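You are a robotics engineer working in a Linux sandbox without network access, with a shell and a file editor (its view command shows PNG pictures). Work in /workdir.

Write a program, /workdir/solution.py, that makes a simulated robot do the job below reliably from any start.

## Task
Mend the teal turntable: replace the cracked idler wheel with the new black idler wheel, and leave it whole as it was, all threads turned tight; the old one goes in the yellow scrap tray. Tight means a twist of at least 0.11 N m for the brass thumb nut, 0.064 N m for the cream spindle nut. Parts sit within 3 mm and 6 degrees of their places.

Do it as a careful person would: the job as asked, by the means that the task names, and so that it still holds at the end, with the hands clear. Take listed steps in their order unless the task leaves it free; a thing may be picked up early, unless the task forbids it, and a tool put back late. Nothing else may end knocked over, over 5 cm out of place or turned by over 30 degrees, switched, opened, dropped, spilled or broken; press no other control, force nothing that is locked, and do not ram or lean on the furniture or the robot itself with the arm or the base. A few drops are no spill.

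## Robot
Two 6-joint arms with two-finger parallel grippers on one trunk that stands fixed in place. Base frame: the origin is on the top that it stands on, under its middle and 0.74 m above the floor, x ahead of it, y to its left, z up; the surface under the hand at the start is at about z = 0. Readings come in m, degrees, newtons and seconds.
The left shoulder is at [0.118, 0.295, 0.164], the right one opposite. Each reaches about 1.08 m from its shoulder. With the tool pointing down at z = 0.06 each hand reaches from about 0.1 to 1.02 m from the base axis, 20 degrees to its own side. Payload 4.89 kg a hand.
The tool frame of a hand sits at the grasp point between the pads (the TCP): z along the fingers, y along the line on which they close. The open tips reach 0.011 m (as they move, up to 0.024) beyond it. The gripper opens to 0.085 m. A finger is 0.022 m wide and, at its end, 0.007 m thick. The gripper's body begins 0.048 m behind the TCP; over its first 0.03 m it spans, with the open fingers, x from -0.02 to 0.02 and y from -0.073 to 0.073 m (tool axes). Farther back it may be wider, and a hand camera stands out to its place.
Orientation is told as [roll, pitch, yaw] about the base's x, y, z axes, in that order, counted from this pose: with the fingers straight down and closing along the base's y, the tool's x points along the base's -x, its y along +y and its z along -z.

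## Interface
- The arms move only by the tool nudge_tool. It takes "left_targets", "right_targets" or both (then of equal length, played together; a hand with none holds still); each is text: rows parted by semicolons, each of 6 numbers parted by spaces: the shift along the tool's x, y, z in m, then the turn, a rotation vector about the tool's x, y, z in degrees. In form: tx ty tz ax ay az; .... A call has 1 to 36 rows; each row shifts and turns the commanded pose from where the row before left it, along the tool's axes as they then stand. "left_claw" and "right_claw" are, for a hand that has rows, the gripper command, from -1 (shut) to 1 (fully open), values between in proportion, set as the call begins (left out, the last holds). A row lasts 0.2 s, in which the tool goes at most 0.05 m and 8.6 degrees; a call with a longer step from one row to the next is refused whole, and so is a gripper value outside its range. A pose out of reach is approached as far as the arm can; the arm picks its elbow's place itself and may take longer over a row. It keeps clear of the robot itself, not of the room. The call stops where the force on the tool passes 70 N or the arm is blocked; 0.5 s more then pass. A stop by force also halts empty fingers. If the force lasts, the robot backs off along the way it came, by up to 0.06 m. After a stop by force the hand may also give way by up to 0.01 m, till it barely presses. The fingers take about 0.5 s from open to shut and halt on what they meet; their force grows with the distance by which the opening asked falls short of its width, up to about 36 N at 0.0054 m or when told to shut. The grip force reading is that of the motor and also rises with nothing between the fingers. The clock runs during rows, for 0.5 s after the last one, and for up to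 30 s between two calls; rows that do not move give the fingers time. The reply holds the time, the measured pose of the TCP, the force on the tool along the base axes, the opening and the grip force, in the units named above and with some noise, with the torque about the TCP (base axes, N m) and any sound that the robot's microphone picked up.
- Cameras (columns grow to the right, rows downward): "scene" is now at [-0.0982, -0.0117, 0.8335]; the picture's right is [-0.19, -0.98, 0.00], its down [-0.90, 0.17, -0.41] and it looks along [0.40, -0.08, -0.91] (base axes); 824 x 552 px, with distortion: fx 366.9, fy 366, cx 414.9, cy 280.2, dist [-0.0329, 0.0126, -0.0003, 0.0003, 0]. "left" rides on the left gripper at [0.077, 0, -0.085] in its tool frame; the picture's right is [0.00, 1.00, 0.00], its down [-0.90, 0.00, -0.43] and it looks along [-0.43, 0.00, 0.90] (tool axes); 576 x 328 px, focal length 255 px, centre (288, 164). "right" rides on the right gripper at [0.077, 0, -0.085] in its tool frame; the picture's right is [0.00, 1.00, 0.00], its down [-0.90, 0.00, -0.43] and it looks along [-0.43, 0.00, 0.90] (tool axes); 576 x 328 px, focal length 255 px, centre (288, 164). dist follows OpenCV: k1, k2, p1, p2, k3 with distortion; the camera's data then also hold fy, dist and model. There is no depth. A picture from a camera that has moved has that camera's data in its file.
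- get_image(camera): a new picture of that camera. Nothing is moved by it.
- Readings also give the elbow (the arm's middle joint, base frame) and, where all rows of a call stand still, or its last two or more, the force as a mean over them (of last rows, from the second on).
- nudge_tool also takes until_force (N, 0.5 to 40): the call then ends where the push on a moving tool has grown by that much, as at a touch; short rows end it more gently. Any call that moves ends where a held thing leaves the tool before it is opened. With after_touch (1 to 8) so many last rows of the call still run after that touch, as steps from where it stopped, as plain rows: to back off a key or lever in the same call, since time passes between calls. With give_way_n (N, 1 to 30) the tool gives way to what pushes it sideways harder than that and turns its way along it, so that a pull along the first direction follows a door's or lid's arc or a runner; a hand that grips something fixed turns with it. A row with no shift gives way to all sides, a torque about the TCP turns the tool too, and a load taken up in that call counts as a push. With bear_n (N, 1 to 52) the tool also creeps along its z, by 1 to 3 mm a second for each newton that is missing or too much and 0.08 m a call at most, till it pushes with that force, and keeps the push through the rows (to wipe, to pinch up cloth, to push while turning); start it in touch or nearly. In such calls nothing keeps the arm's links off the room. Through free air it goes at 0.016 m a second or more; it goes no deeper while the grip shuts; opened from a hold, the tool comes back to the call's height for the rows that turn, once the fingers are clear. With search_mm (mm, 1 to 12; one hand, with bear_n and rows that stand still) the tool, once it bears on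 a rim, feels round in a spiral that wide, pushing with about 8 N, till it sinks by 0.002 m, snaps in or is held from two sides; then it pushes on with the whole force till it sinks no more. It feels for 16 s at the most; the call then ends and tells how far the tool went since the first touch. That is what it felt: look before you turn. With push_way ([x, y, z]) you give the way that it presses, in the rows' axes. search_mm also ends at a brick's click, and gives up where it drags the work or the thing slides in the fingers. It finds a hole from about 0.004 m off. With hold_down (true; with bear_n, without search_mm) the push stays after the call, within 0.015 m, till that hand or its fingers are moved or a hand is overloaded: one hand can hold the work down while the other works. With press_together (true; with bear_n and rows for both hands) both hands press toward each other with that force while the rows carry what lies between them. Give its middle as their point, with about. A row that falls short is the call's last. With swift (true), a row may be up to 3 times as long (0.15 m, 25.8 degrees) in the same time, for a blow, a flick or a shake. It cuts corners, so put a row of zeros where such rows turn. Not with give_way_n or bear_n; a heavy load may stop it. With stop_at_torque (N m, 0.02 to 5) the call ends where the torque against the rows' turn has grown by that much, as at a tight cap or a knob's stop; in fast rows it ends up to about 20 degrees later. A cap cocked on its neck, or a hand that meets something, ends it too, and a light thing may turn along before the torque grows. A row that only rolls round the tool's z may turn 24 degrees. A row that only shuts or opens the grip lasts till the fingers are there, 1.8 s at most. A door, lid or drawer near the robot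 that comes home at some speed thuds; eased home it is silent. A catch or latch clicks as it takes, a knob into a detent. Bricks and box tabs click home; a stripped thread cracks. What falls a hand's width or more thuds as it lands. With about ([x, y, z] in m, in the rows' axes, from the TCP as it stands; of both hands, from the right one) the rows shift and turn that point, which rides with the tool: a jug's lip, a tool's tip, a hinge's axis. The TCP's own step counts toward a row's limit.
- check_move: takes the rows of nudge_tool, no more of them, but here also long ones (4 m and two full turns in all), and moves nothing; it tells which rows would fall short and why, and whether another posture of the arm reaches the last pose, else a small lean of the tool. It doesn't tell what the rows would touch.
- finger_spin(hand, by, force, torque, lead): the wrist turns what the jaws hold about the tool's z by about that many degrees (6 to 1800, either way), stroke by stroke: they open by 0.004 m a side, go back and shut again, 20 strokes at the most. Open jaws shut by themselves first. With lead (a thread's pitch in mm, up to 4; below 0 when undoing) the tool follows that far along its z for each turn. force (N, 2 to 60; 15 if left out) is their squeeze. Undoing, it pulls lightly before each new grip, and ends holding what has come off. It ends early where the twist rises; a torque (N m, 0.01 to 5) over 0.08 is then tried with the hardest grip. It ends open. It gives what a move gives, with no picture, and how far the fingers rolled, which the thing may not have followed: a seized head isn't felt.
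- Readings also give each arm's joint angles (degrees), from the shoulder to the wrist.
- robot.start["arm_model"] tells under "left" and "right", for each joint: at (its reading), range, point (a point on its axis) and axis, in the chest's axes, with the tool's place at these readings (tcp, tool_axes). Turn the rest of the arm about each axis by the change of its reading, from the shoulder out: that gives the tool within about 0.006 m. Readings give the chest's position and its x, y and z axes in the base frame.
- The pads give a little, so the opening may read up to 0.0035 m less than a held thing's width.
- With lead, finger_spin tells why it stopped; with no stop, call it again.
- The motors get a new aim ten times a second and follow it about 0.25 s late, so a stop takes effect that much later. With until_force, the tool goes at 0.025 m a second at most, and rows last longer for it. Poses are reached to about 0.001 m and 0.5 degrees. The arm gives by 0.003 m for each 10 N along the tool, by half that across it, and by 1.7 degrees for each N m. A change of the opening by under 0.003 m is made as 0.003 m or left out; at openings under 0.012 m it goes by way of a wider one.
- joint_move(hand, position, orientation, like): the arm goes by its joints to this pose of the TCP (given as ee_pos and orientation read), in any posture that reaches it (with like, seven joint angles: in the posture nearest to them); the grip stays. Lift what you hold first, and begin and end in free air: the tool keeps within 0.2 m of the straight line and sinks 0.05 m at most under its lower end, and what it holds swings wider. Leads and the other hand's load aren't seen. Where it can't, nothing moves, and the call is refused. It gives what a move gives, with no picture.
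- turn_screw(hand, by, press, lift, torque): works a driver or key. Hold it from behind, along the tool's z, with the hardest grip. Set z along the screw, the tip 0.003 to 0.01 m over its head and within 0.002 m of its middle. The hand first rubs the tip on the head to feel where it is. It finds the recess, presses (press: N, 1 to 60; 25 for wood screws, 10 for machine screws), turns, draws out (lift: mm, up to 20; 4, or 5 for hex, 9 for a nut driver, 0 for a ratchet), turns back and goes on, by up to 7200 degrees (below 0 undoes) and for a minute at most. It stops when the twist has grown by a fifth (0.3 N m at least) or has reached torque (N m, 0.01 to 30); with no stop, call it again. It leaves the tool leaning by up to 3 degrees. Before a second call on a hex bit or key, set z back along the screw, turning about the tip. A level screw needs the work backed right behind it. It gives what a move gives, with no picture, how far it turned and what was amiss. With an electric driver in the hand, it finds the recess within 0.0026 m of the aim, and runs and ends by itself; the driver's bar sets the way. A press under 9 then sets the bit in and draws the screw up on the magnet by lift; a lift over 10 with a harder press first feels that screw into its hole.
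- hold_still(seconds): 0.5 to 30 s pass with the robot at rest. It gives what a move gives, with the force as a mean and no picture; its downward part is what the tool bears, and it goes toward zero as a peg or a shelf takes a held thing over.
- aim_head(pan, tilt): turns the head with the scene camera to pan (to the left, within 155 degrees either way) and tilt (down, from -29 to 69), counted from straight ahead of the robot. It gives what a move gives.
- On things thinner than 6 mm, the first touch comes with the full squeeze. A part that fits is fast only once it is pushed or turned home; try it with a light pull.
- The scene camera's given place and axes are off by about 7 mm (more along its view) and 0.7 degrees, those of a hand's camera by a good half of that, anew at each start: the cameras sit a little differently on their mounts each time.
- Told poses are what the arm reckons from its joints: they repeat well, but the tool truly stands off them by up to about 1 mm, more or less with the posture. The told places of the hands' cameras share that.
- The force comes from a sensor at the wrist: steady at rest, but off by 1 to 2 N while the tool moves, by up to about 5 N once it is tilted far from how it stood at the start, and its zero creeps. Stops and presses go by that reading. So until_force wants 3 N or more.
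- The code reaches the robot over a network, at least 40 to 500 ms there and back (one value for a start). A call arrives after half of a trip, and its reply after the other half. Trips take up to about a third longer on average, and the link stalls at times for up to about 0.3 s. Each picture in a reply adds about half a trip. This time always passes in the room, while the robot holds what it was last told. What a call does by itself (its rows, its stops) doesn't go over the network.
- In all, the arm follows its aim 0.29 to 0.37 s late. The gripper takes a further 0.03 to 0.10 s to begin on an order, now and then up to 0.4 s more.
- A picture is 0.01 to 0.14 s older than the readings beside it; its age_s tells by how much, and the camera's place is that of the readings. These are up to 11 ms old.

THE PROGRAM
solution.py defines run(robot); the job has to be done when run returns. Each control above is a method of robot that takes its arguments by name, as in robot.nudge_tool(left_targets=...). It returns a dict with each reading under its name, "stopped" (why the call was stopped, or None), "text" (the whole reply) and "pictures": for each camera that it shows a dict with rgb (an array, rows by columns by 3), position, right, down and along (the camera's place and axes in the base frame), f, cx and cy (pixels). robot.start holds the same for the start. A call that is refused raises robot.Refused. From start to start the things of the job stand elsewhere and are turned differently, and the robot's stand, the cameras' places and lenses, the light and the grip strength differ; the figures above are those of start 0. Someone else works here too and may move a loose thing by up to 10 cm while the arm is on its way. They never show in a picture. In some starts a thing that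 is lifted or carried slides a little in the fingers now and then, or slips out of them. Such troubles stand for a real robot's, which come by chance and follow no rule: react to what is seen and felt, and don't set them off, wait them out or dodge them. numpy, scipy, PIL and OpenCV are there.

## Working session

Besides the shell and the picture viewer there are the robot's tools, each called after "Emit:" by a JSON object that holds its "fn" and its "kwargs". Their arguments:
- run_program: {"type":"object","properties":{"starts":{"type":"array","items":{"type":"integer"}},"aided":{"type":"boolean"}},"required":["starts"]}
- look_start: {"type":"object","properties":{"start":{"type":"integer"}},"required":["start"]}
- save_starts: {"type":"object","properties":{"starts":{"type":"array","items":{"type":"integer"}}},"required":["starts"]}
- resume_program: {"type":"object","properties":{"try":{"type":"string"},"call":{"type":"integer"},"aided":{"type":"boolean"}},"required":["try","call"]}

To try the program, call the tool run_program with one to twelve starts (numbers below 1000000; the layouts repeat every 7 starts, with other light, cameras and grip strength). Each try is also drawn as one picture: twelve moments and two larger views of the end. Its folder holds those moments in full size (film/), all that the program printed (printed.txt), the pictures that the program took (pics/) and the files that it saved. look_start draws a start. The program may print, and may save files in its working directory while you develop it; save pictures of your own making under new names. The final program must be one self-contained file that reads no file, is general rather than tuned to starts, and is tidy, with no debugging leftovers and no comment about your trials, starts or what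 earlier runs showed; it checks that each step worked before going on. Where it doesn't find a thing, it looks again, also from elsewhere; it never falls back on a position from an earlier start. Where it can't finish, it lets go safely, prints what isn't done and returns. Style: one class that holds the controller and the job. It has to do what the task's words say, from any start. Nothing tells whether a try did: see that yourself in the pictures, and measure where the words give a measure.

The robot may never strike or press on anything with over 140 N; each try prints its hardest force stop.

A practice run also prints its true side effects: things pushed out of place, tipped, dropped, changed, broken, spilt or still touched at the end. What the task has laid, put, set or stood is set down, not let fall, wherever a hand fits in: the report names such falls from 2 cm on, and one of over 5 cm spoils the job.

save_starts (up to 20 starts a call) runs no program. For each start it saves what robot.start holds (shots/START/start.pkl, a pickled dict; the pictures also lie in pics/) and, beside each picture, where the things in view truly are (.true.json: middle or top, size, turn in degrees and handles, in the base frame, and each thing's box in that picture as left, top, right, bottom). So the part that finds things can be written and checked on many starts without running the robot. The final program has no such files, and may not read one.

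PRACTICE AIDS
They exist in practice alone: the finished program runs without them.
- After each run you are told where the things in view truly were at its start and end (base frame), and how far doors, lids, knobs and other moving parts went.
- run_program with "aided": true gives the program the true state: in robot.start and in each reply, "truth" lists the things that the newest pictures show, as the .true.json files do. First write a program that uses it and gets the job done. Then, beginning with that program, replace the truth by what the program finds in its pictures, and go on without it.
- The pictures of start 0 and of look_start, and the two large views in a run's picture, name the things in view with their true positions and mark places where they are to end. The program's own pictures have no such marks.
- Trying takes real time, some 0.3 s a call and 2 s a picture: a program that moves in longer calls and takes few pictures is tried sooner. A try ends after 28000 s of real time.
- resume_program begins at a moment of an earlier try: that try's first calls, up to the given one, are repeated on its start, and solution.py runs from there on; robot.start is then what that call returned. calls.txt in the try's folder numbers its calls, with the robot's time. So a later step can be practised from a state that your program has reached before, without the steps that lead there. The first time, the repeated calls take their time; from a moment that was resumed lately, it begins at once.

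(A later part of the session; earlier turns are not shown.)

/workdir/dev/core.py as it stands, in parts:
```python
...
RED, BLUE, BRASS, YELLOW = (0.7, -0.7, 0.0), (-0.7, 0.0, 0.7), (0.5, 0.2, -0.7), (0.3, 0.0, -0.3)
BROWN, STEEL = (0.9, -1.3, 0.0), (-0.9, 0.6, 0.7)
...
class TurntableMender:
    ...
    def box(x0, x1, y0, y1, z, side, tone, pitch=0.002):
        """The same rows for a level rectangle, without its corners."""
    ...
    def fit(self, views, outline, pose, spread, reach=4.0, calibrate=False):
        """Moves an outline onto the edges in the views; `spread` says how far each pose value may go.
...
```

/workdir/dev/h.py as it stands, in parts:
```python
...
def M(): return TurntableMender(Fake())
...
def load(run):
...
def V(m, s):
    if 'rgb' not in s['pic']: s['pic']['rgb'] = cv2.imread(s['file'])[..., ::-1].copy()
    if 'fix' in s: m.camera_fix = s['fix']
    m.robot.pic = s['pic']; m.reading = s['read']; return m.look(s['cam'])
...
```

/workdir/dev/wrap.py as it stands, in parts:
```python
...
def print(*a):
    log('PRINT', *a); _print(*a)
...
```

```bash
cd /workdir/dev; cat wrap.py; echo ------; cat ed.py; echo ------; cat summ.py; echo ------; cat h.py
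```

```text
# ---------------------------------------------------------------- development wrapper
import pickle, time, traceback, sys
_t0 = time.time(); _log = open('log.txt', 'w'); _print = print
def log(*a):
    _log.write(' '.join(str(x) for x in a) + '\n'); _log.flush()
def print(*a):
    log('PRINT', *a); _print(*a)
def mm(x): return '[' + ' '.join('%.1f' % v for v in np.asarray(x) * 1000) + ']'
def who(skip=('feel_down', 'play', 'go', 'shift', 'nudge_tool', 'look', 'fit', 'get_image', '<lambda>', 'run', '<module>', 'call')):
    f = sys._getframe(1); out = []
    while f and len(out) < 3:
        if f.f_code.co_name not in skip: out.append(f.f_code.co_name)
        if f.f_code.co_name == 'run': break
        f = f.f_back
    return '<'.join(out)
class Spy:
    def __init__(s, robot): s.r = robot; s.start = dict(robot.start); s.Refused = robot.Refused; s.n = 0; s.shots = []; s.truth = []
    def __getattr__(s, name):
        def call(**k):
            r = getattr(s.r, name)(**k); s.n += 1
            if name == 'get_image':
                s.truth = r.get('truth', []); cam = k['camera']
                s.shots.append(dict(tag=who(), n=s.n, cam=cam, pic={a: b for a, b in r['pictures'][cam].items() if a != 'rgb'}, truth=s.truth, fix=s.m.camera_fix.copy(),
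                    held=s.m.held and (s.m.held.name, s.m.held.pose.copy()), read={a: b for a, b in s.m.reading.items() if a not in ('pictures', 'text', 'truth', 'arm_model')}))
                log('%d  pic %d' % (s.n, len(s.shots) - 1), who())
            elif 'left_ee_pos' in r:
                extra = [l[:70] for l in r['text'].split('\n') if not l.startswith(('right', 'left_', 'chest', 'head', 'time_s', 'left joints'))]
                log('%d t%.0f' % (s.n, r['time_s']), who(), mm(r['left_ee_pos']), *r['left_orientation'], 'j%.0f' % r['left_joint angles'][-1], 'F', *['%.1f' % v for v in r.get('left_mean force', r['left_ft_force'])], 'T', r['left_torque'][2], 'o%.1f' % (r['left_opening'] * 1000), '%.0f' % r['left_grip_force'], *extra)
            return r
        return call
class Dev(TurntableMender):
    quiet = False
    def spot(s, view, thing, *a, **k):
        s.quiet = True; f = super().spot(view, thing, *a, **k); s.quiet = False
        log('     spot', thing.name, a[1], [mm(p[:3]) for p in f[:3]]); return f
    def fit(s, views, outline, pose, spread, *a, **k):
        p, q = super().fit(views, outline, pose, spread, *a, **k)
        if not s.quiet: log('     fit', who(), mm(p[:3]), 'moved', mm((p - pose)[:3]), np.round(np.degrees(p[3:]), 1), 'q%.2f' % q, mm(s.camera_fix) if k.get('calibrate') else '')
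        return p, q
    def locate(s, thing):
        super().locate(thing)
        t = [t for t in s.robot.truth if t['name'].split()[-2:] == thing.name.split()[-2:] or t['name'].endswith(thing.name)]
        log('     LOCATED', thing.name, mm(thing.pose[:3]), 'fitted' if thing.fitted else '', 'off seat ' + mm((thing.pose - s.seat(thing))[:3]) if thing.fitted else '', [(x.get('centre', x.get('top'))[:2], x.get('foot_top_z'), x.get('tilt')) for x in t])
    def take_off(s, part): log('=== OFF', part.name, '(real %.0f s)' % (time.time() - _t0)); super().take_off(part)
    def put_on(s, part): log('=== ON', part.name, '(real %.0f s)' % (time.time() - _t0)); super().put_on(part)
    def choose_parking(s):
        super().choose_parking(); log('     parking', [mm(p.parking[:2]) for p in (s.platter, s.spindle_nut, s.ring)])
def run(robot):
    spy = Spy(robot); m = spy.m = Dev(spy)
    try: m.run()
    except Exception: print(traceback.format_exc())
    pickle.dump(spy.shots, open('shots.pkl', 'wb'))
------
class Ed:
    def __init__(s, f='/workdir/dev/core.py'): s.f = f; s.s = open(f).read()
    def rep(s, a, b):
        assert s.s.count(a) == 1, (s.s.count(a), a); s.s = s.s.replace(a, b)
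    def between(s, a, b, new):
        assert s.s.count(a) == 1, (s.s.count(a), a)
        i = s.s.index(a); j = s.s.index(b, i + 1); s.s = s.s[:i] + new + s.s[j:]
    def save(s): open(s.f, 'w').write(s.s)
------
import sys, re, glob, numpy as np
for d in sorted(glob.glob('/workdir/runs/%s_start*' % sys.argv[1]), key=lambda d: int(d.split('start')[1])):
    L = open(d + '/log.txt').read().split('\n'); out = []; step = ''; tw = []; worst = (0, ''); last_ch = None
    for l in L:
        if l.startswith('==='): step = ' '.join(l.split()[1:4]).replace(' (real', '')
        m = re.match(r'(\d+) t(\d+) (\S+) \[(.*?)\] .* F (\S+) (\S+) (\S+) T (\S+) o(\S+) (\d+)(.*)', l)
        if m:
            F = np.array([float(m[k]) for k in (5, 6, 7)])
            if np.linalg.norm(F) > worst[0]: worst = (np.linalg.norm(F), m[1] + ' ' + m[3][:22] + ' ' + str(F))
            if m[3].startswith('turn_nut<tighten'): tw.append(m[8].replace('0.', '.'))
            elif tw: out.append('T ' + ' '.join(tw)); tw = []
            rest = m[11].strip()
            if rest and not re.search('changed by as much|torque grew|the force on the tool changed', rest) and not rest.startswith('stopped in row'): out.append('[%s %s: %s]' % (m[1], m[3][:14], rest[:80]))
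        if 'fit check_hold' in l:
            m = re.search(r'moved \[(.*?)\] \[(.*?)\] q(\S+)', l); mv = np.array(m[1].split(), float); le = np.array(m[2].split(), float)[1:]
            if np.linalg.norm(mv) > 1.5 or np.linalg.norm(le) > 3 or float(m[3]) < 0.55: out.append('HOLD %s %s %s q%s' % (step, mv, le, m[3]))
        if 'fit locate_seat' in l:
            m = re.search(r'moved \[(.*?)\] .* q(\S+)', l); mv = np.array(m[1].split(), float)
            if np.linalg.norm(mv[:2]) > 1.0 or float(m[2]) < 0.82: out.append('SEAT %s %s q%s' % (step, mv[:2], m[2]))
        if 'fit measure' in l and float(l.split(' q')[-1]) < 0.7: out.append('LOWQ %s %s' % (step, l.split(' q')[-1].strip()))
        if re.search(r'spot .* 0\.(1\d|2\d)\d* \[', l) and step: out.append('WIDE %s %s' % (step, l.split("[", 1)[1][:30]))
        if l.startswith('PRINT') and 'is mended' not in l: out.append('%s: %s' % (step, l[6:90]))
    print(d.split('/')[-1], 'maxF %.0f %s' % worst, '\n    ' + ' | '.join(out))
------
"""offline harness round core.py"""
import sys, pickle, json, glob, time, numpy as np, cv2
from types import SimpleNamespace
sys.path.insert(0, '/workdir/dev')
from core import *
np.set_printoptions(suppress=True, linewidth=220)
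START = pickle.load(open('/workdir/shots/0/start.pkl', 'rb'))
class Fake:
    Refused = KeyError
    def __init__(s): s.start = START
    def get_image(s, camera): return {'pictures': {camera: s.pic}}
def M(): return TurntableMender(Fake())
_c = {}
def load(run):
    if run not in _c:
        S = pickle.load(open(f'/workdir/runs/{run}/shots.pkl', 'rb'))
        if S and 'rgb' not in S[0]['pic']:
            fs = [f for f in sorted(glob.glob(f'/workdir/runs/{run}/pics/*.png'), key=lambda f: int(f.split('/')[-1].split('_')[0]))]
            fs = fs[len(fs) - len(S):]
            for s, f in zip(S, fs): s['file'] = f
        _c[run] = S
    return _c[run]
def V(m, s):
    if 'rgb' not in s['pic']: s['pic']['rgb'] = cv2.imread(s['file'])[..., ::-1].copy()
    if 'fix' in s: m.camera_fix = s['fix']
    m.robot.pic = s['pic']; m.reading = s['read']; return m.look(s['cam'])
def T(s, key, i=0):
    t = [t for t in s['truth'] if key in t['name'] and 'foot_top_z' in t][i]; return np.array([*t['centre'][:2], t['foot_top_z'][0], np.radians(t['yaw'])])
def draw(v, view, outline, pose, half=50, size=400):
    p, t, n = v.placed(outline, pose); c = np.round(v.project(view, p).mean(0)); sc = size / (2 * half)
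    im = cv2.resize(cv2.getRectSubPix(np.clip(view.rgb[..., ::-1], 0, 255).astype(np.uint8), (2 * half, 2 * half), (c[0] + .5, c[1] + .5)), (size, size), interpolation=cv2.INTER_CUBIC)
    used, uv, across, trust = v.edges(view, outline, pose, 1.5)
    for q, u, w in zip(v.project(view, p[used]), uv, trust):
        good = np.linalg.norm(q - u) < .8 and w > .3
        cv2.circle(im, tuple(np.round(((q - c + half - .5) * sc - .5) * 8).astype(int)), 10, (0, 255, 0) if good else (255, 0, 255), -1, cv2.LINE_AA, 3)
    return cv2.rotate(im, cv2.ROTATE_180) if view.tool is not None else im
def sheet(ims, cols, out='/workdir/v/a.png'):
    while len(ims) % cols: ims.append(np.zeros_like(ims[0]))
    cv2.imwrite(out, np.vstack([np.hstack(ims[k:k + cols]) for k in range(0, len(ims), cols)]))
def calib(run):
    m = M(); sh = [s for s in load(run) if s['tag'] == 'calib']; views = [V(m, s) for s in sh]
    p = T(sh[0], 'platter'); p[2] = 0.052
    m.fit(views, m.mat, p, [.02, .02, 0, 0], 16, True); return m
```

```bash
cd /workdir; python3 dev/summ.py 014 | cut -c1-1500; grep -n "regrip\|turn_nut" runs/014_start21/log.txt | tail -45 | cut -c1-200
```

```text
014_start14 maxF 7 536 turn_nut<screw_tight<p [-0.6  5.6  4.2] 
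    T .05 .09 .17 .18 .18 | T .14 .12 .2 .19 .22 | HOLD ON platter [ 0.  -0.8 -7. ] [0.2 0.1] q1.00 | T .09 .12 .14
014_start15 maxF 8 425 insert<put_on<put_on [-1.7  0.4  8.2] 
    WIDE OFF cracked idler '[236.8 -289.3 0.6]'] | HOLD OFF cracked idler [-0.5 -0.2 -4.2] [ 0.8 -0.3] q0.61 | [266 insert<put_on<: the left tool went since the first touch: [0.0006, 0.0007, 0.0001] stopped in ro] | HOLD ON blue keeper [-0.2 -0.  -3.2] [-5.5 -0.1] q0.71 | HOLD ON blue keeper [-0.8  0.2  2. ] [-2.4  1.3] q1.00 | HOLD ON blue keeper [-0.3  0.6 -1.6] [-4.1  0.1] q0.78 | HOLD ON brass thumb [ 0.2  0.  -0.5] [ 2.5 -2.2] q0.86 | T .17 .22 .25 | SEAT ON brass thumb [ 0.2 -0.4] q0.79 | SEAT ON brass thumb [-0.   0.2] q0.80 | HOLD ON brass thumb [-0.   0.1 -2. ] [-4.6 -1.8] q0.53 | [425 insert<put_on<: the left tool went since the first touch: [-0.0001, -0.0003, -0.0004] stopped in] | T .21 .2 .17 | [486 insert<put_on<: the left tool went since the first touch: [-0.0006, -0.0006, 0.0] stopped in row] | HOLD ON platter [-0.7  0.5 -6.1] [-0.2  0.3] q1.00 | T .05 .07 .1 .12 .13
014_start16 maxF 8 282 insert<put_on<put_on [-1.4 -0.6  8. ] 
    OFF platter: Trying again: the platter slipped out of the fingers. | WIDE OFF platter '[203.0 52.5 52.1]'] | HOLD OFF brass thumb [0.1 0.1 1.6] [-0.5  1. ] q0.82 | [282 insert<put_on<: the left tool went since the first touch: [-0.0003, -0.0007, 0.0] stopped in row] | HOLD ON black idler [-0.5  0.5 -2.6] [ 0.2 -0.3] q0.83 | [296 insert<put_on<: the left tool went since the first touch: [-0.0007, 0.0005, -0.0138] stopped in ] | T -.01 .06 .16 .2 .25 | T .03 .09 .12 .14 -.02 .07 .28 .19 .16 | [493 insert<put_on<: the left tool went since the first touch: [-0.0005, 0.0007, -0.0001] stopped in ] | SEAT ON platter [-0.1  1.1] q0.94 | HOLD ON cream spindle [0.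  0.2 1.2] [-13.   -0.2] q0.56 | HOLD ON cream spindle [0.1 0.1 0.8] [-9.3  5.8] q0.57 | HOLD ON cream spindle [-0.1 -0.   0.9] [-8.9  8. ] q0.45 | T -.03 -.01 -.02 -.01 | T .08 .09 .31 .22
014_start17 maxF 6 555 turn_nut<tighten<screw [0.7 5.4 1.9] 
    HOLD OFF brass thumb [-0.3  0.1 -2.1] [-0.5 -1.9] q0.83 | WIDE OFF cracked idler '[253.8 -212.5 1.4]'] | LOWQ OFF cracked idler 0.66 | HOLD ON blue keeper [-0.4  0.5 -1.7] [-3.6 -0.1] q0.79 | T .2 .24 .13 .15 | T .06 .13 .07 .27 .22 .19 | T .09 .12 .13
014_start18 maxF 6 537 turn_nut<screw_tight<p [4.  3.5 2.4] 
    T .14 .25 .21 .2 | T .17 .23 .12 .14 .21 | T .07 .11 .13 .21
014_start19 maxF 7 360 insert<put_on<put_on [0.2 0.4 6.5] 
    SEAT OFF brass thumb [-0.3 -1. ] q0.95 | SEAT ON black idler [-0.2  0.2] q0.78 | HOLD ON blue keeper [ 0.   0.1 -2.9] [-4.8 -1.5] q0.70 | HOLD ON blue keeper [ 0.  -0.2  1. ] [-2.8 -1.7] q0.98 | HOLD ON blue keeper [ 0.1 -0.1 -4.3] [-7.2 -2.9] q0.82 | HOLD ON blue keeper [ 0.2 -0.3  2.4] [-3.  -1.6] q0.90 | HOLD ON blue keeper [-0.1  0.4 -2.1] [-4.  -1.6] q0.71 | [360 insert<put_on<: the left tool went since the first touch: [0.0007, 0.0019, -0.0001] stopped in r] | T .15 .18 .19 | SEAT ON brass thumb [-0.2 -0.1] q0.80 | T .21 .22 .1 .11 .13 .12 .02 .1 .28 | [530 insert<put_on<: the left tool went since the first touch: [0.0007, 0.0008, -0.0001] stopped in r] | SEAT ON platter [0.8 1.6] q0.89 | T .03 .08 .09 .09 .1
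014_start20 maxF 7 559 turn_nut<screw_tight<p [-1.9  5.3  3.9] 
    HOLD OFF platter [ 0.5  0.2 -4.1] [ 0.2 -0.2] q1.00 | WIDE OFF cracked idler '[247.0 -288.6 1.1]'] | LOWQ OFF cracked idler 0.62 | LOWQ OFF cracked idler 0.69 | LOWQ OFF cracked idler 0.64 | [277 insert<put_on<: the left tool went since the first touch: [0.0005, 0.0007, 0.0] stopped in row 2] | HOLD ON blue keeper [-0.1  0.1 -1.9] [-3.7  1. ] q0.75 | T .01 .0 .05 .01 | T .25 .18 .04 .03 .15 | T .07 .09 .02 .12 .21 .18 .18 | HOLD ON platter [ 0.  -0.5 -7. ] [-0.2 -0.1] q0.98 | T .08 .06 .1 .07 .11 .26
014_start21 maxF 6 336 turn_nut<screw_tight<p [-3.7 -1.2  4. ] 
    HOLD ON blue keeper [ 0.1  0.6 -1.2] [-2.6  1.7] q0.90 | T .06 .17 .25 .26 | HOLD ON brass thumb [ 0.1 -0.   1.6] [-1.6  1.6] q0.59 | T .07 .07 .06 .06 .05 .05 .06 .06 .08 .06 .06 .06 .06 .07 | T .15 .18 .22 | [470 insert<put_on<: the left tool went since the first touch: [-0.0004, 0.0004, -0.0004] stopped in ] | T .16 .18 .6
014_start22 maxF 6 409 turn_nut<screw_tight<p [-1.3  0.3  5.7] 
    HOLD OFF cream spindle [-0.2  0.1 -4.3] [-0.2  0.6] q0.59 | HOLD OFF brass thumb [-0.3 -0.  -1.7] [ 0.4 -2.3] q0.76 | WIDE OFF cracked idler '[237.3 -290.2 0.6]', '[265.2  | HOLD ON blue keeper [-0.2  0.3 -2.3] [-2.7 -0. ] q0.85 | T .17 .18 .16 | T .03 .04 .14 .2 .21 .25 | HOLD ON cream spindle [-0.1 -0.1 -3.2] [-0.2 -0.5] q0.73 | T .11 .12 .35
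014_start23 maxF 7 339 turn_nut<screw_tight<p [-1.3  1.4  6.3] 
    HOLD OFF brass thumb [-0.   0.   1.7] [-0.4  0.1] q0.69 | HOLD OFF blue keeper [ 0.4 -0.4 -1.4] [-2.5  0.3] q1.00 | LOWQ OFF cracked idler 0.62 | T .09 .2 .18 .09 .08 .29 | T .1 .2 .21 .22 | T .09 .11 .54
562:425 t842 turn_nut<screw_tight<put_on [149.3 145.3 103.7] -0.1 0.0 150.7 j-165 F -1.0 0.2 0.2 T 0.08 o19.6 41
564:427 t848 regrip<screw_tight<put_on [149.5 145.5 103.3] 0.1 -0.4 120.7 j165 F -0.4 -1.3 0.9 T 0.04 o28.4 0
565:428 t850 grip<regrip<screw_tight [149.5 145.4 103.4] 0.1 -0.4 120.6 j165 F -0.6 -1.1 0.8 T 0.05 o20.0 41
566:429 t855 turn_nut<screw_tight<put_on [149.3 145.5 102.7] -0.1 -0.2 150.6 j-165 F -0.7 -0.1 0.6 T 0.04 o20.0 40
567:430 t859 regrip<screw_tight<put_on [149.6 145.6 102.4] -0.2 -0.3 121.1 j166 F 0.2 -0.7 0.4 T 0.05 o27.5 0
568:431 t860 grip<regrip<screw_tight [149.5 145.4 102.5] -0.2 -0.2 121.0 j166 F -0.9 -1.4 0.9 T 0.04 o20.0 41
569:432 t865 turn_nut<screw_tight<put_on [149.3 145.4 101.5] -0.2 -0.2 150.6 j-165 F -1.1 -0.3 3.7 T 0.06 o20.0 41
570:433 t869 regrip<screw_tight<put_on [149.6 145.4 101.2] -0.1 -0.4 120.7 j165 F -0.6 -0.9 0.4 T 0.05 o28.4 0
571:434 t871 grip<regrip<screw_tight [149.4 145.3 101.3] -0.1 -0.4 120.5 j165 F -1.6 -1.3 0.6 T 0.04 o19.6 41
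572:435 t875 turn_nut<screw_tight<put_on [149.5 145.6 100.3] -0.3 -0.1 150.4 j-165 F -0.5 -0.2 3.9 T 0.07 o19.6 41
573:436 t879 regrip<screw_tight<put_on [149.7 145.5 99.2] -0.3 -0.4 120.8 j165 F -0.7 -0.5 0.6 T 0.05 o28.4 0
574:437 t880 regrip<screw_tight<put_on [149.6 145.6 101.4] -0.3 -0.4 120.6 j165 F -0.2 -1.2 0.3 T 0.05 o28.4 0
575:438 t881 grip<regrip<screw_tight [149.3 145.4 101.5] -0.2 -0.4 120.6 j165 F -1.1 -1.7 0.7 T 0.05 o20.0 41
576:439 t886 turn_nut<screw_tight<put_on [149.3 145.5 100.7] -0.2 -0.1 -167.0 j-123 F -0.2 0.2 1.1 T 0.02 o20.0 41 stopped in row 14 (left hand): the torque grew by the amount asked; th
577:440 t888 regrip<tighten<screw_tight [149.5 145.5 100.6] 0.2 0.3 -43.5 j1 F -0.4 -0.5 0.4 T 0.06 o27.5 0
578:441 t890 grip<regrip<tighten [149.4 145.4 100.7] 0.1 0.3 -43.6 j1 F -0.7 -0.8 0.7 T 0.03 o20.0 41
579:442 t891 turn_nut<tighten<screw_tight [149.4 145.4 100.6] 0.2 0.3 -48.5 j-4 F -0.4 -0.5 0.3 T 0.15 o20.0 41
580:443 t892 turn_nut<tighten<screw_tight [149.4 145.4 100.6] 0.1 0.3 -53.5 j-9 F -0.5 -1.1 0.4 T 0.18 o20.0 41
581:444 t893 turn_nut<tighten<screw_tight [149.3 145.4 100.6] 0.1 0.3 -58.3 j-14 F -0.3 -1.5 0.2 T 0.22 o20.0 41
713:541 t1062 regrip<screw_tight<put_on [211.6 106.7 141.4] -0.1 0.0 124.0 j166 F 0.0 -1.4 0.9 T 0.06 o40.0 0
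714:542 t1063 grip<regrip<screw_tight [211.5 106.7 141.6] -0.1 0.1 123.8 j165 F -0.1 -1.3 1.4 T 0.08 o32.0 41
715:543 t1067 turn_nut<screw_tight<put_on [211.6 106.7 140.7] -0.1 0.0 153.4 j-165 F -0.3 -0.2 3.9 T 0.05 o32.0 40
716:544 t1071 regrip<screw_tight<put_on [211.7 106.1 139.0] 0.1 0.0 124.2 j166 F 0.1 -1.0 0.7 T 0.07 o40.3 0
717:545 t1072 regrip<screw_tight<put_on [211.6 106.2 141.2] 0.0 0.0 123.9 j166 F -0.1 -1.3 0.3 T 0.05 o40.3 0
718:546 t1074 grip<regrip<screw_tight [211.8 106.5 141.7] 0.0 0.0 123.9 j165 F 0.4 -0.6 0.3 T 0.06 o31.7 41
719:547 t1078 turn_nut<screw_tight<put_on [211.9 106.6 140.8] -0.1 0.0 153.5 j-165 F -0.8 -1.0 3.2 T 0.09 o31.7 41
721:549 t1084 regrip<screw_tight<put_on [212.0 106.6 140.5] 0.0 0.0 123.7 j165 F -0.6 -1.1 -0.5 T 0.04 o40.3 0
722:550 t1086 grip<regrip<screw_tight [211.8 106.4 140.6] -0.1 0.0 123.5 j165 F -0.5 -1.1 0.3 T 0.06 o31.7 41
723:551 t1090 turn_nut<screw_tight<put_on [212.0 106.6 139.7] -0.1 0.0 153.5 j-165 F -0.3 -1.6 0.5 T 0.07 o31.7 41
724:552 t1094 regrip<screw_tight<put_on [212.2 106.7 139.4] 0.1 -0.1 123.4 j165 F -0.6 -0.3 0.7 T 0.06 o40.3 0
725:553 t1096 grip<regrip<screw_tight [211.7 106.6 139.5] 0.2 -0.1 123.4 j165 F -0.3 -0.3 1.0 T 0.04 o32.0 41
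726:554 t1102 turn_nut<screw_tight<put_on [211.8 106.6 138.6] 0.1 0.1 153.4 j-165 F -0.8 -0.3 3.8 T 0.08 o32.0 41
727:555 t1106 regrip<screw_tight<put_on [212.0 106.5 137.9] 0.1 0.0 123.9 j165 F -0.3 -0.2 0.1 T 0.06 o40.3 0
728:556 t1107 grip<regrip<screw_tight [211.9 106.3 138.0] 0.0 0.0 123.8 j165 F -0.3 -1.0 0.6 T 0.07 o31.7 41
729:557 t1111 turn_nut<screw_tight<put_on [211.9 106.7 137.1] -0.1 0.1 153.8 j-165 F -0.6 -1.0 0.6 T 0.04 o31.7 41
730:558 t1116 regrip<screw_tight<put_on [212.0 106.8 136.7] 0.0 0.2 123.6 j165 F -0.3 -0.9 0.5 T 0.07 o40.3 0
731:559 t1117 grip<regrip<screw_tight [211.8 106.6 136.9] 0.0 0.3 123.5 j165 F -0.7 -1.4 0.5 T 0.07 o31.7 41
732:560 t1120 turn_nut<screw_tight<put_on [212.0 106.7 136.1] -0.1 0.0 153.4 j-165 F -0.4 -0.8 3.5 T 0.07 o31.7 41
733:561 t1125 regrip<screw_tight<put_on [212.1 106.7 135.2] 0.1 -0.1 123.5 j165 F -0.6 -1.0 0.6 T 0.06 o40.3 0
734:562 t1126 regrip<screw_tight<put_on [212.1 106.4 136.9] 0.1 -0.1 123.3 j165 F -0.8 -0.4 0.5 T 0.05 o40.3 0
735:563 t1127 grip<regrip<screw_tight [211.9 106.2 137.0] 0.2 -0.1 123.3 j165 F -1.3 -0.9 0.5 T 0.05 o32.0 41
736:564 t1130 turn_nut<screw_tight<put_on [212.0 106.0 136.6] -0.1 -0.2 -55.8 j-14 F 1.3 -4.0 0.0 T -0.04 o31.7 41 stopped in row 9 (left hand): the torque grew by the amount asked; the
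737:565 t1131 turn_nut<tighten<screw_tight [212.0 106.0 136.6] -0.2 -0.2 -60.2 j-19 F 3.0 -3.1 0.8 T 0.16 o31.7 41
738:566 t1132 turn_nut<tighten<screw_tight [212.0 106.0 136.6] -0.4 -0.1 -65.1 j-24 F -0.6 -4.4 0.4 T 0.18 o31.7 41
739:567 t1133 turn_nut<tighten<screw_tight [211.7 106.3 136.5] -0.1 0.1 -69.4 j-28 F -0.3 -3.6 0.4 T 0.6 o31.1 40
```

```bash
cd /workdir/dev; cat t14.py; grep -n "=== OFF cracked" -A60 ../runs/014_start20/log.txt | grep -v " t[0-9]" | cut -c1-220 | head -50
```

```text
from h import *
m = M(); c, box = m.circle, m.box
def drum(r, low, high, tone): return np.vstack([c(r, high, -1, tone), c(r, low, 1, tone)])
N = np.negative
def lit(t): return np.add(t, (0.1, 0.25, 0.1))
def face(r, z, tone, r2=None): return np.vstack([c(r, z, -1, tone), c(r2 or r, z, 1, lit(tone))])
BR, ST = (0.9, -1.3, 0), (-0.9, 0.6, 0.7)
var = {
 'ring': dict(old=m.ring.outline, a=np.vstack([face(0.0189, 0.015, RED, 0.0186), c(0.0129, 0.0146, 1, N(RED))]), b=np.vstack([face(0.0189, 0.015, RED, 0.0186), c(0.0126, 0.015, 0, N(RED))]), c=np.vstack([face(0.0189, 0.015, RED), c(0.0126, 0.015, 1, N(RED))]), d=np.vstack([face(0.0189, 0.015, RED), c(0.0123, 0.015, 0, N(RED))])),
 'thumb': dict(a=np.vstack([face(0.0096, 0.012, BRASS, 0.0093), c(0.0033, 0.012, 0, DARK)]), b=np.vstack([face(0.0095, 0.012, BRASS), c(0.0033, 0.012, 0, DARK)])),
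 'keeper': dict(a=np.vstack([box(-0.0397, 0.0397, -0.0079, 0.0079, 0.006, -1, BLUE), box(-0.0397, 0.0397, -0.0079, 0.0079, 0.006, 1, lit(BLUE))]), top2=np.vstack([box(-0.0397, 0.0397, -0.0079, 0.0079, 0.006, -1, BLUE), box(-0.0397, 0.0397, -0.0079, 0.0079, 0.006, 1, (-0.2, 0.3, 0.7))])),
 'cracked': dict(a=np.vstack([drum(0.0217, 0.0012, 0.0102, BR), c(0.0158, 0.0093, 0, ST), c(0.0079, 0.016, -1, BRASS)]), b=np.vstack([face(0.0217, 0.0102, BR), c(0.0158, 0.0093, 0, ST), face(0.0079, 0.016, BRASS)]),
   c=np.vstack([face(0.0217, 0.0102, BR), c(0.0158, 0.01, 0, ST), face(0.0079, 0.016, BRASS)]), d=np.vstack([c(0.0217, 0.0102, -1, BR), c(0.0158, 0.0093, 0, ST), face(0.0079, 0.016, BRASS)])),
 'black': dict(old=m.new_wheel.outline, a=np.vstack([drum(0.0217, 0.0012, 0.0102, DARK), c(0.0158, 0.0093, 0, LIGHT), face(0.0079, 0.016, BRASS)]))}
res = {}
for run in ['010_start%d' % k for k in range(7)] + ['011_start%d' % k for k in range(4)]:
    S = load(run)
    for i, s in enumerate(S[:-1]):
        b = S[i + 1]
        if s['cam'] != 'left' or b['cam'] != 'left' or s['held'] or b['held'] or not b['tag'].startswith('two_views') or abs(s['read']['left_orientation'][2] - b['read']['left_orientation'][2]) < 60: continue
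        if np.linalg.norm(np.subtract(s['read']['left_ee_pos'], b['read']['left_ee_pos'])) > 0.01: continue
        for t in b['truth']:
            for key in var:
                if not (key == 'ring' and any('spindle nut' in u['name'] and u['foot_top_z'][0] > 0.1 for u in b['truth'])) and not (key in ('cracked', 'black') and any('keeper' in u['name'] and u['foot_top_z'][0] > 0.06 for u in b['truth']) and t.get('foot_top_z', [0])[0] > .05) and key in t['name'] and 'foot_top_z' in t and np.linalg.norm(np.array(t['centre'][:2]) - b['read']['left_ee_pos'][:2]) < 0.006:
                    p = np.array([*t['centre'][:2], t['foot_top_z'][0], np.radians(t['yaw'])]); views = [V(m, s), V(m, b)]
                    for k, o in var[key].items():
                        p2, q = m.fit(views, o, p + [0.001, -0.001, 0.001, 0], [.004, .004, .004, 0.1 * (key == 'keeper')], 8)
                        res.setdefault((key, round(p[2], 2), k), []).append(np.r_[q, 1000 * np.linalg.norm((p2 - p)[:2]), 1000 * (p2 - p)[2]])
    for s in S: s['pic'].pop('rgb', None)
for k in sorted(res):
    a = np.array(res[k]); print(k[0], k[1], k[2], len(a), 'q min %.2f mean %.2f  xy rms %.2f  z mean %.2f sd %.2f' % (a[:, 0].min(), a[:, 0].mean(), np.sqrt(np.mean(a[:, 1] ** 2)), a[:, 2].mean(), a[:, 2].std()))
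291:=== OFF cracked idler wheel (real 1239 s)
293-220  pic 38 two_views<locate_seat<locate
295-222  pic 39 two_views<locate_seat<locate
296-     fit locate_seat<locate<locate [206.0 100.6 0.4] moved [0.1 -0.1 0.2] [-94.2] q0.90 
297-     fit measure<locate<locate [139.4 105.6 52.2] moved [0.1 0.1 0.2] [-94.2] q0.79 
298-     fit measure<locate<locate [139.5 105.6 52.0] moved [0.1 -0.0 0.0] [-94.2] q0.79 
299-     LOCATED cracked idler wheel [139.5 105.6 52.0] fitted off seat [0.2 0.1 0.0] [([0.067, -0.214], [0.016, 0.032], 0), ([0.139, 0.106], [0.052, 0.068], 0)]
310-233  pic 40 locate<locate<park
311-     spot scrap tray 0.012 []
312-     spot scrap tray 0.1377 ['[247.0 -288.6 1.1]']
314-235  pic 41 two_views<locate<locate
316-237  pic 42 two_views<locate<locate
317-     fit measure<locate<locate [250.4 -288.0 1.6] moved [3.5 0.7 0.5] [-77.3] q0.83 
318-     fit measure<locate<locate [250.7 -287.5 0.0] moved [0.3 0.5 0.0] [-77.5] q0.62 
319-     LOCATED scrap tray [250.7 -287.5 0.0]   [([0.25, -0.288], None, None), ([0.25, -0.288], [0.0, 0.025], 0)]
321-239  pic 43 check_hold<park<take_off
322-     fit check_hold<park<take_off [250.8 -287.8 139.3] moved [-0.0 -0.2 0.0] [-90.3  -0.1  -0.6] q0.61 
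328-245  pic 44 locate<locate<take_off
329-     spot cracked idler wheel 0.012 ['[250.3 -288.1 3.4]']
331-247  pic 45 two_views<locate<locate
332-     fit measure<locate<locate [250.2 -288.0 3.2] moved [-0.0 0.1 -0.1] [-90.3] q0.69 
333-     fit measure<locate<locate [250.1 -287.9 4.0] moved [-0.1 0.1 0.0] [-90.3] q0.70 
334-     LOCATED cracked idler wheel [250.1 -287.9 4.0]   [([0.067, -0.214], [0.016, 0.032], 0), ([0.25, -0.288], [0.004, 0.02], 0)]
336-249  pic 46 locate<locate<is_parked
337-     spot scrap tray 0.012 ['[250.3 -287.9 1.4]']
339-251  pic 47 two_views<locate<locate
340-     fit measure<locate<locate [250.4 -287.9 1.5] moved [0.1 0.0 0.1] [-77.3] q0.86 
341-     fit measure<locate<locate [251.1 -288.1 0.0] moved [0.7 -0.2 0.0] [-77.3] q0.64 
342-     LOCATED scrap tray [251.1 -288.1 0.0]   [([0.25, -0.288], None, None), ([0.25, -0.288], [0.0, 0.025], 0)]
343-=== ON black idler wheel (real 1351 s)
345-253  pic 48 locate<locate<put_on
346-     spot black idler wheel 0.012 ['[68.2 -213.9 13.9]']
348-255  pic 49 two_views<locate<locate
349-     fit measure<locate<locate [67.5 -213.9 15.7] moved [-0.7 -0.0 1.8] [0.] q0.97 
350-     fit measure<locate<locate [67.4 -213.8 16.0] moved [-0.1 0.1 0.0] [0.] q0.97 
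351-     LOCATED black idler wheel [67.4 -213.8 16.0]   [([0.067, -0.214], [0.016, 0.032], 0), ([0.25, -0.288], [0.004, 0.02], 0)]
```

```bash
cd /workdir/dev; cat > t18.py <<'EOF'
from h import *
m = M(); c, box = m.circle, m.box
def lit(t): return np.add(t, (0.1, 0.25, 0.1))
def face(r, z, tone): return np.vstack([c(r, z, -1, tone), c(r, z, 1, lit(tone))])
def wheel(BR, ST, r=0.0158): return np.vstack([face(0.0217, 0.0102, BR), c(r, 0.0093, 0, ST), face(0.0079, 0.016, BRASS)])
def tray(z, a=0.06, b=0.05): return np.vstack([box(-a, a, -b, b, z, side, YELLOW, 0.01) for side in (0, -1)])
var = {'cracked': dict(old=m.old_wheel.outline, b=wheel((0.6,-1.2,0.2), (-0.8,0.6,0.6)), mid=wheel((0.75,-1.25,0.1), (-0.85,0.6,0.65)), c=wheel((0.6,-1.2,0.2), STEEL), d=wheel((0.7,-1.3,0.2), STEEL)),
       'tray': dict(old=m.tray.outline, a=tray(0.025), b=tray(0.0255), c=tray(0.025, 0.0603, 0.0503))}
res = {}
for run in ['014_start%d' % k for k in range(14, 24)]:
    S = load(run)
    for i, s in enumerate(S[:-1]):
        b = S[i + 1]
        if s['cam'] != 'left' or b['cam'] != 'left' or not b['tag'].startswith('two_views') or abs(s['read']['left_orientation'][2] - b['read']['left_orientation'][2]) < 60: continue
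        if np.linalg.norm(np.subtract(s['read']['left_ee_pos'], b['read']['left_ee_pos'])) > 0.015: continue
        for t in b['truth']:
            for key in var:
                if not (key in ('cracked', 'black') and any('keeper' in u['name'] and u['foot_top_z'][0] > 0.06 for u in b['truth']) and t.get('foot_top_z', [0])[0] > .05) and key in t['name'] and 'foot_top_z' in t and np.linalg.norm(np.array(t['centre'][:2]) - b['read']['left_ee_pos'][:2]) < 0.006 and t['foot_top_z'][0] < 0.06:
                    p = np.array([*t['centre'][:2], t['foot_top_z'][0], np.radians(t['yaw'])])
                    views = []
                    for u in (s, b):
                        m.held = None
                        if u['held']: m.held = m.old_wheel; m.held.pose = u['held'][1]
                        views.append(V(m, u))
                    for k, o in var[key].items():
                        p2, q = m.fit(views, o, p + [0.001, -0.001, 0.001, 0], [.004, .004, .004, 0.1 * (key == 'tray')], 8)
                        res.setdefault((key, round(p[2], 2), k), []).append(np.r_[q, 1000 * np.linalg.norm((p2 - p)[:2]), 1000 * (p2 - p)[2]])
    for s in S: s['pic'].pop('rgb', None)
for k in sorted(res):
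    a = np.array(res[k]); print(k[0], k[1], k[2], len(a), 'q min %.2f mean %.2f  xy rms %.2f  z mean %.2f sd %.2f' % (a[:, 0].min(), a[:, 0].mean(), np.sqrt(np.mean(a[:, 1] ** 2)), a[:, 2].mean(), a[:, 2].std()))
EOF
python3 t18.py
```

```text
cracked 0.0 b 20 q min 0.73 mean 0.86  xy rms 0.98  z mean -0.36 sd 0.49
cracked 0.0 c 20 q min 0.74 mean 0.86  xy rms 0.98  z mean -0.34 sd 0.48
cracked 0.0 d 20 q min 0.75 mean 0.88  xy rms 0.98  z mean -0.33 sd 0.48
cracked 0.0 mid 20 q min 0.71 mean 0.85  xy rms 0.98  z mean -0.40 sd 0.50
cracked 0.0 old 20 q min 0.68 mean 0.83  xy rms 0.99  z mean -0.45 sd 0.50
cracked 0.05 b 10 q min 0.69 mean 0.75  xy rms 0.95  z mean -0.21 sd 0.32
cracked 0.05 c 10 q min 0.69 mean 0.75  xy rms 0.95  z mean -0.21 sd 0.33
cracked 0.05 d 10 q min 0.71 mean 0.77  xy rms 0.95  z mean -0.20 sd 0.33
cracked 0.05 mid 10 q min 0.73 mean 0.80  xy rms 0.96  z mean -0.19 sd 0.33
cracked 0.05 old 10 q min 0.76 mean 0.83  xy rms 0.97  z mean -0.19 sd 0.34
tray 0.0 a 30 q min 0.83 mean 0.91  xy rms 0.86  z mean 0.20 sd 0.32
tray 0.0 b 30 q min 0.83 mean 0.91  xy rms 0.86  z mean -0.30 sd 0.32
tray 0.0 c 30 q min 0.86 mean 0.94  xy rms 0.87  z mean -0.69 sd 0.41
tray 0.0 old 30 q min 0.83 mean 0.91  xy rms 0.86  z mean 1.19 sd 0.32
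```

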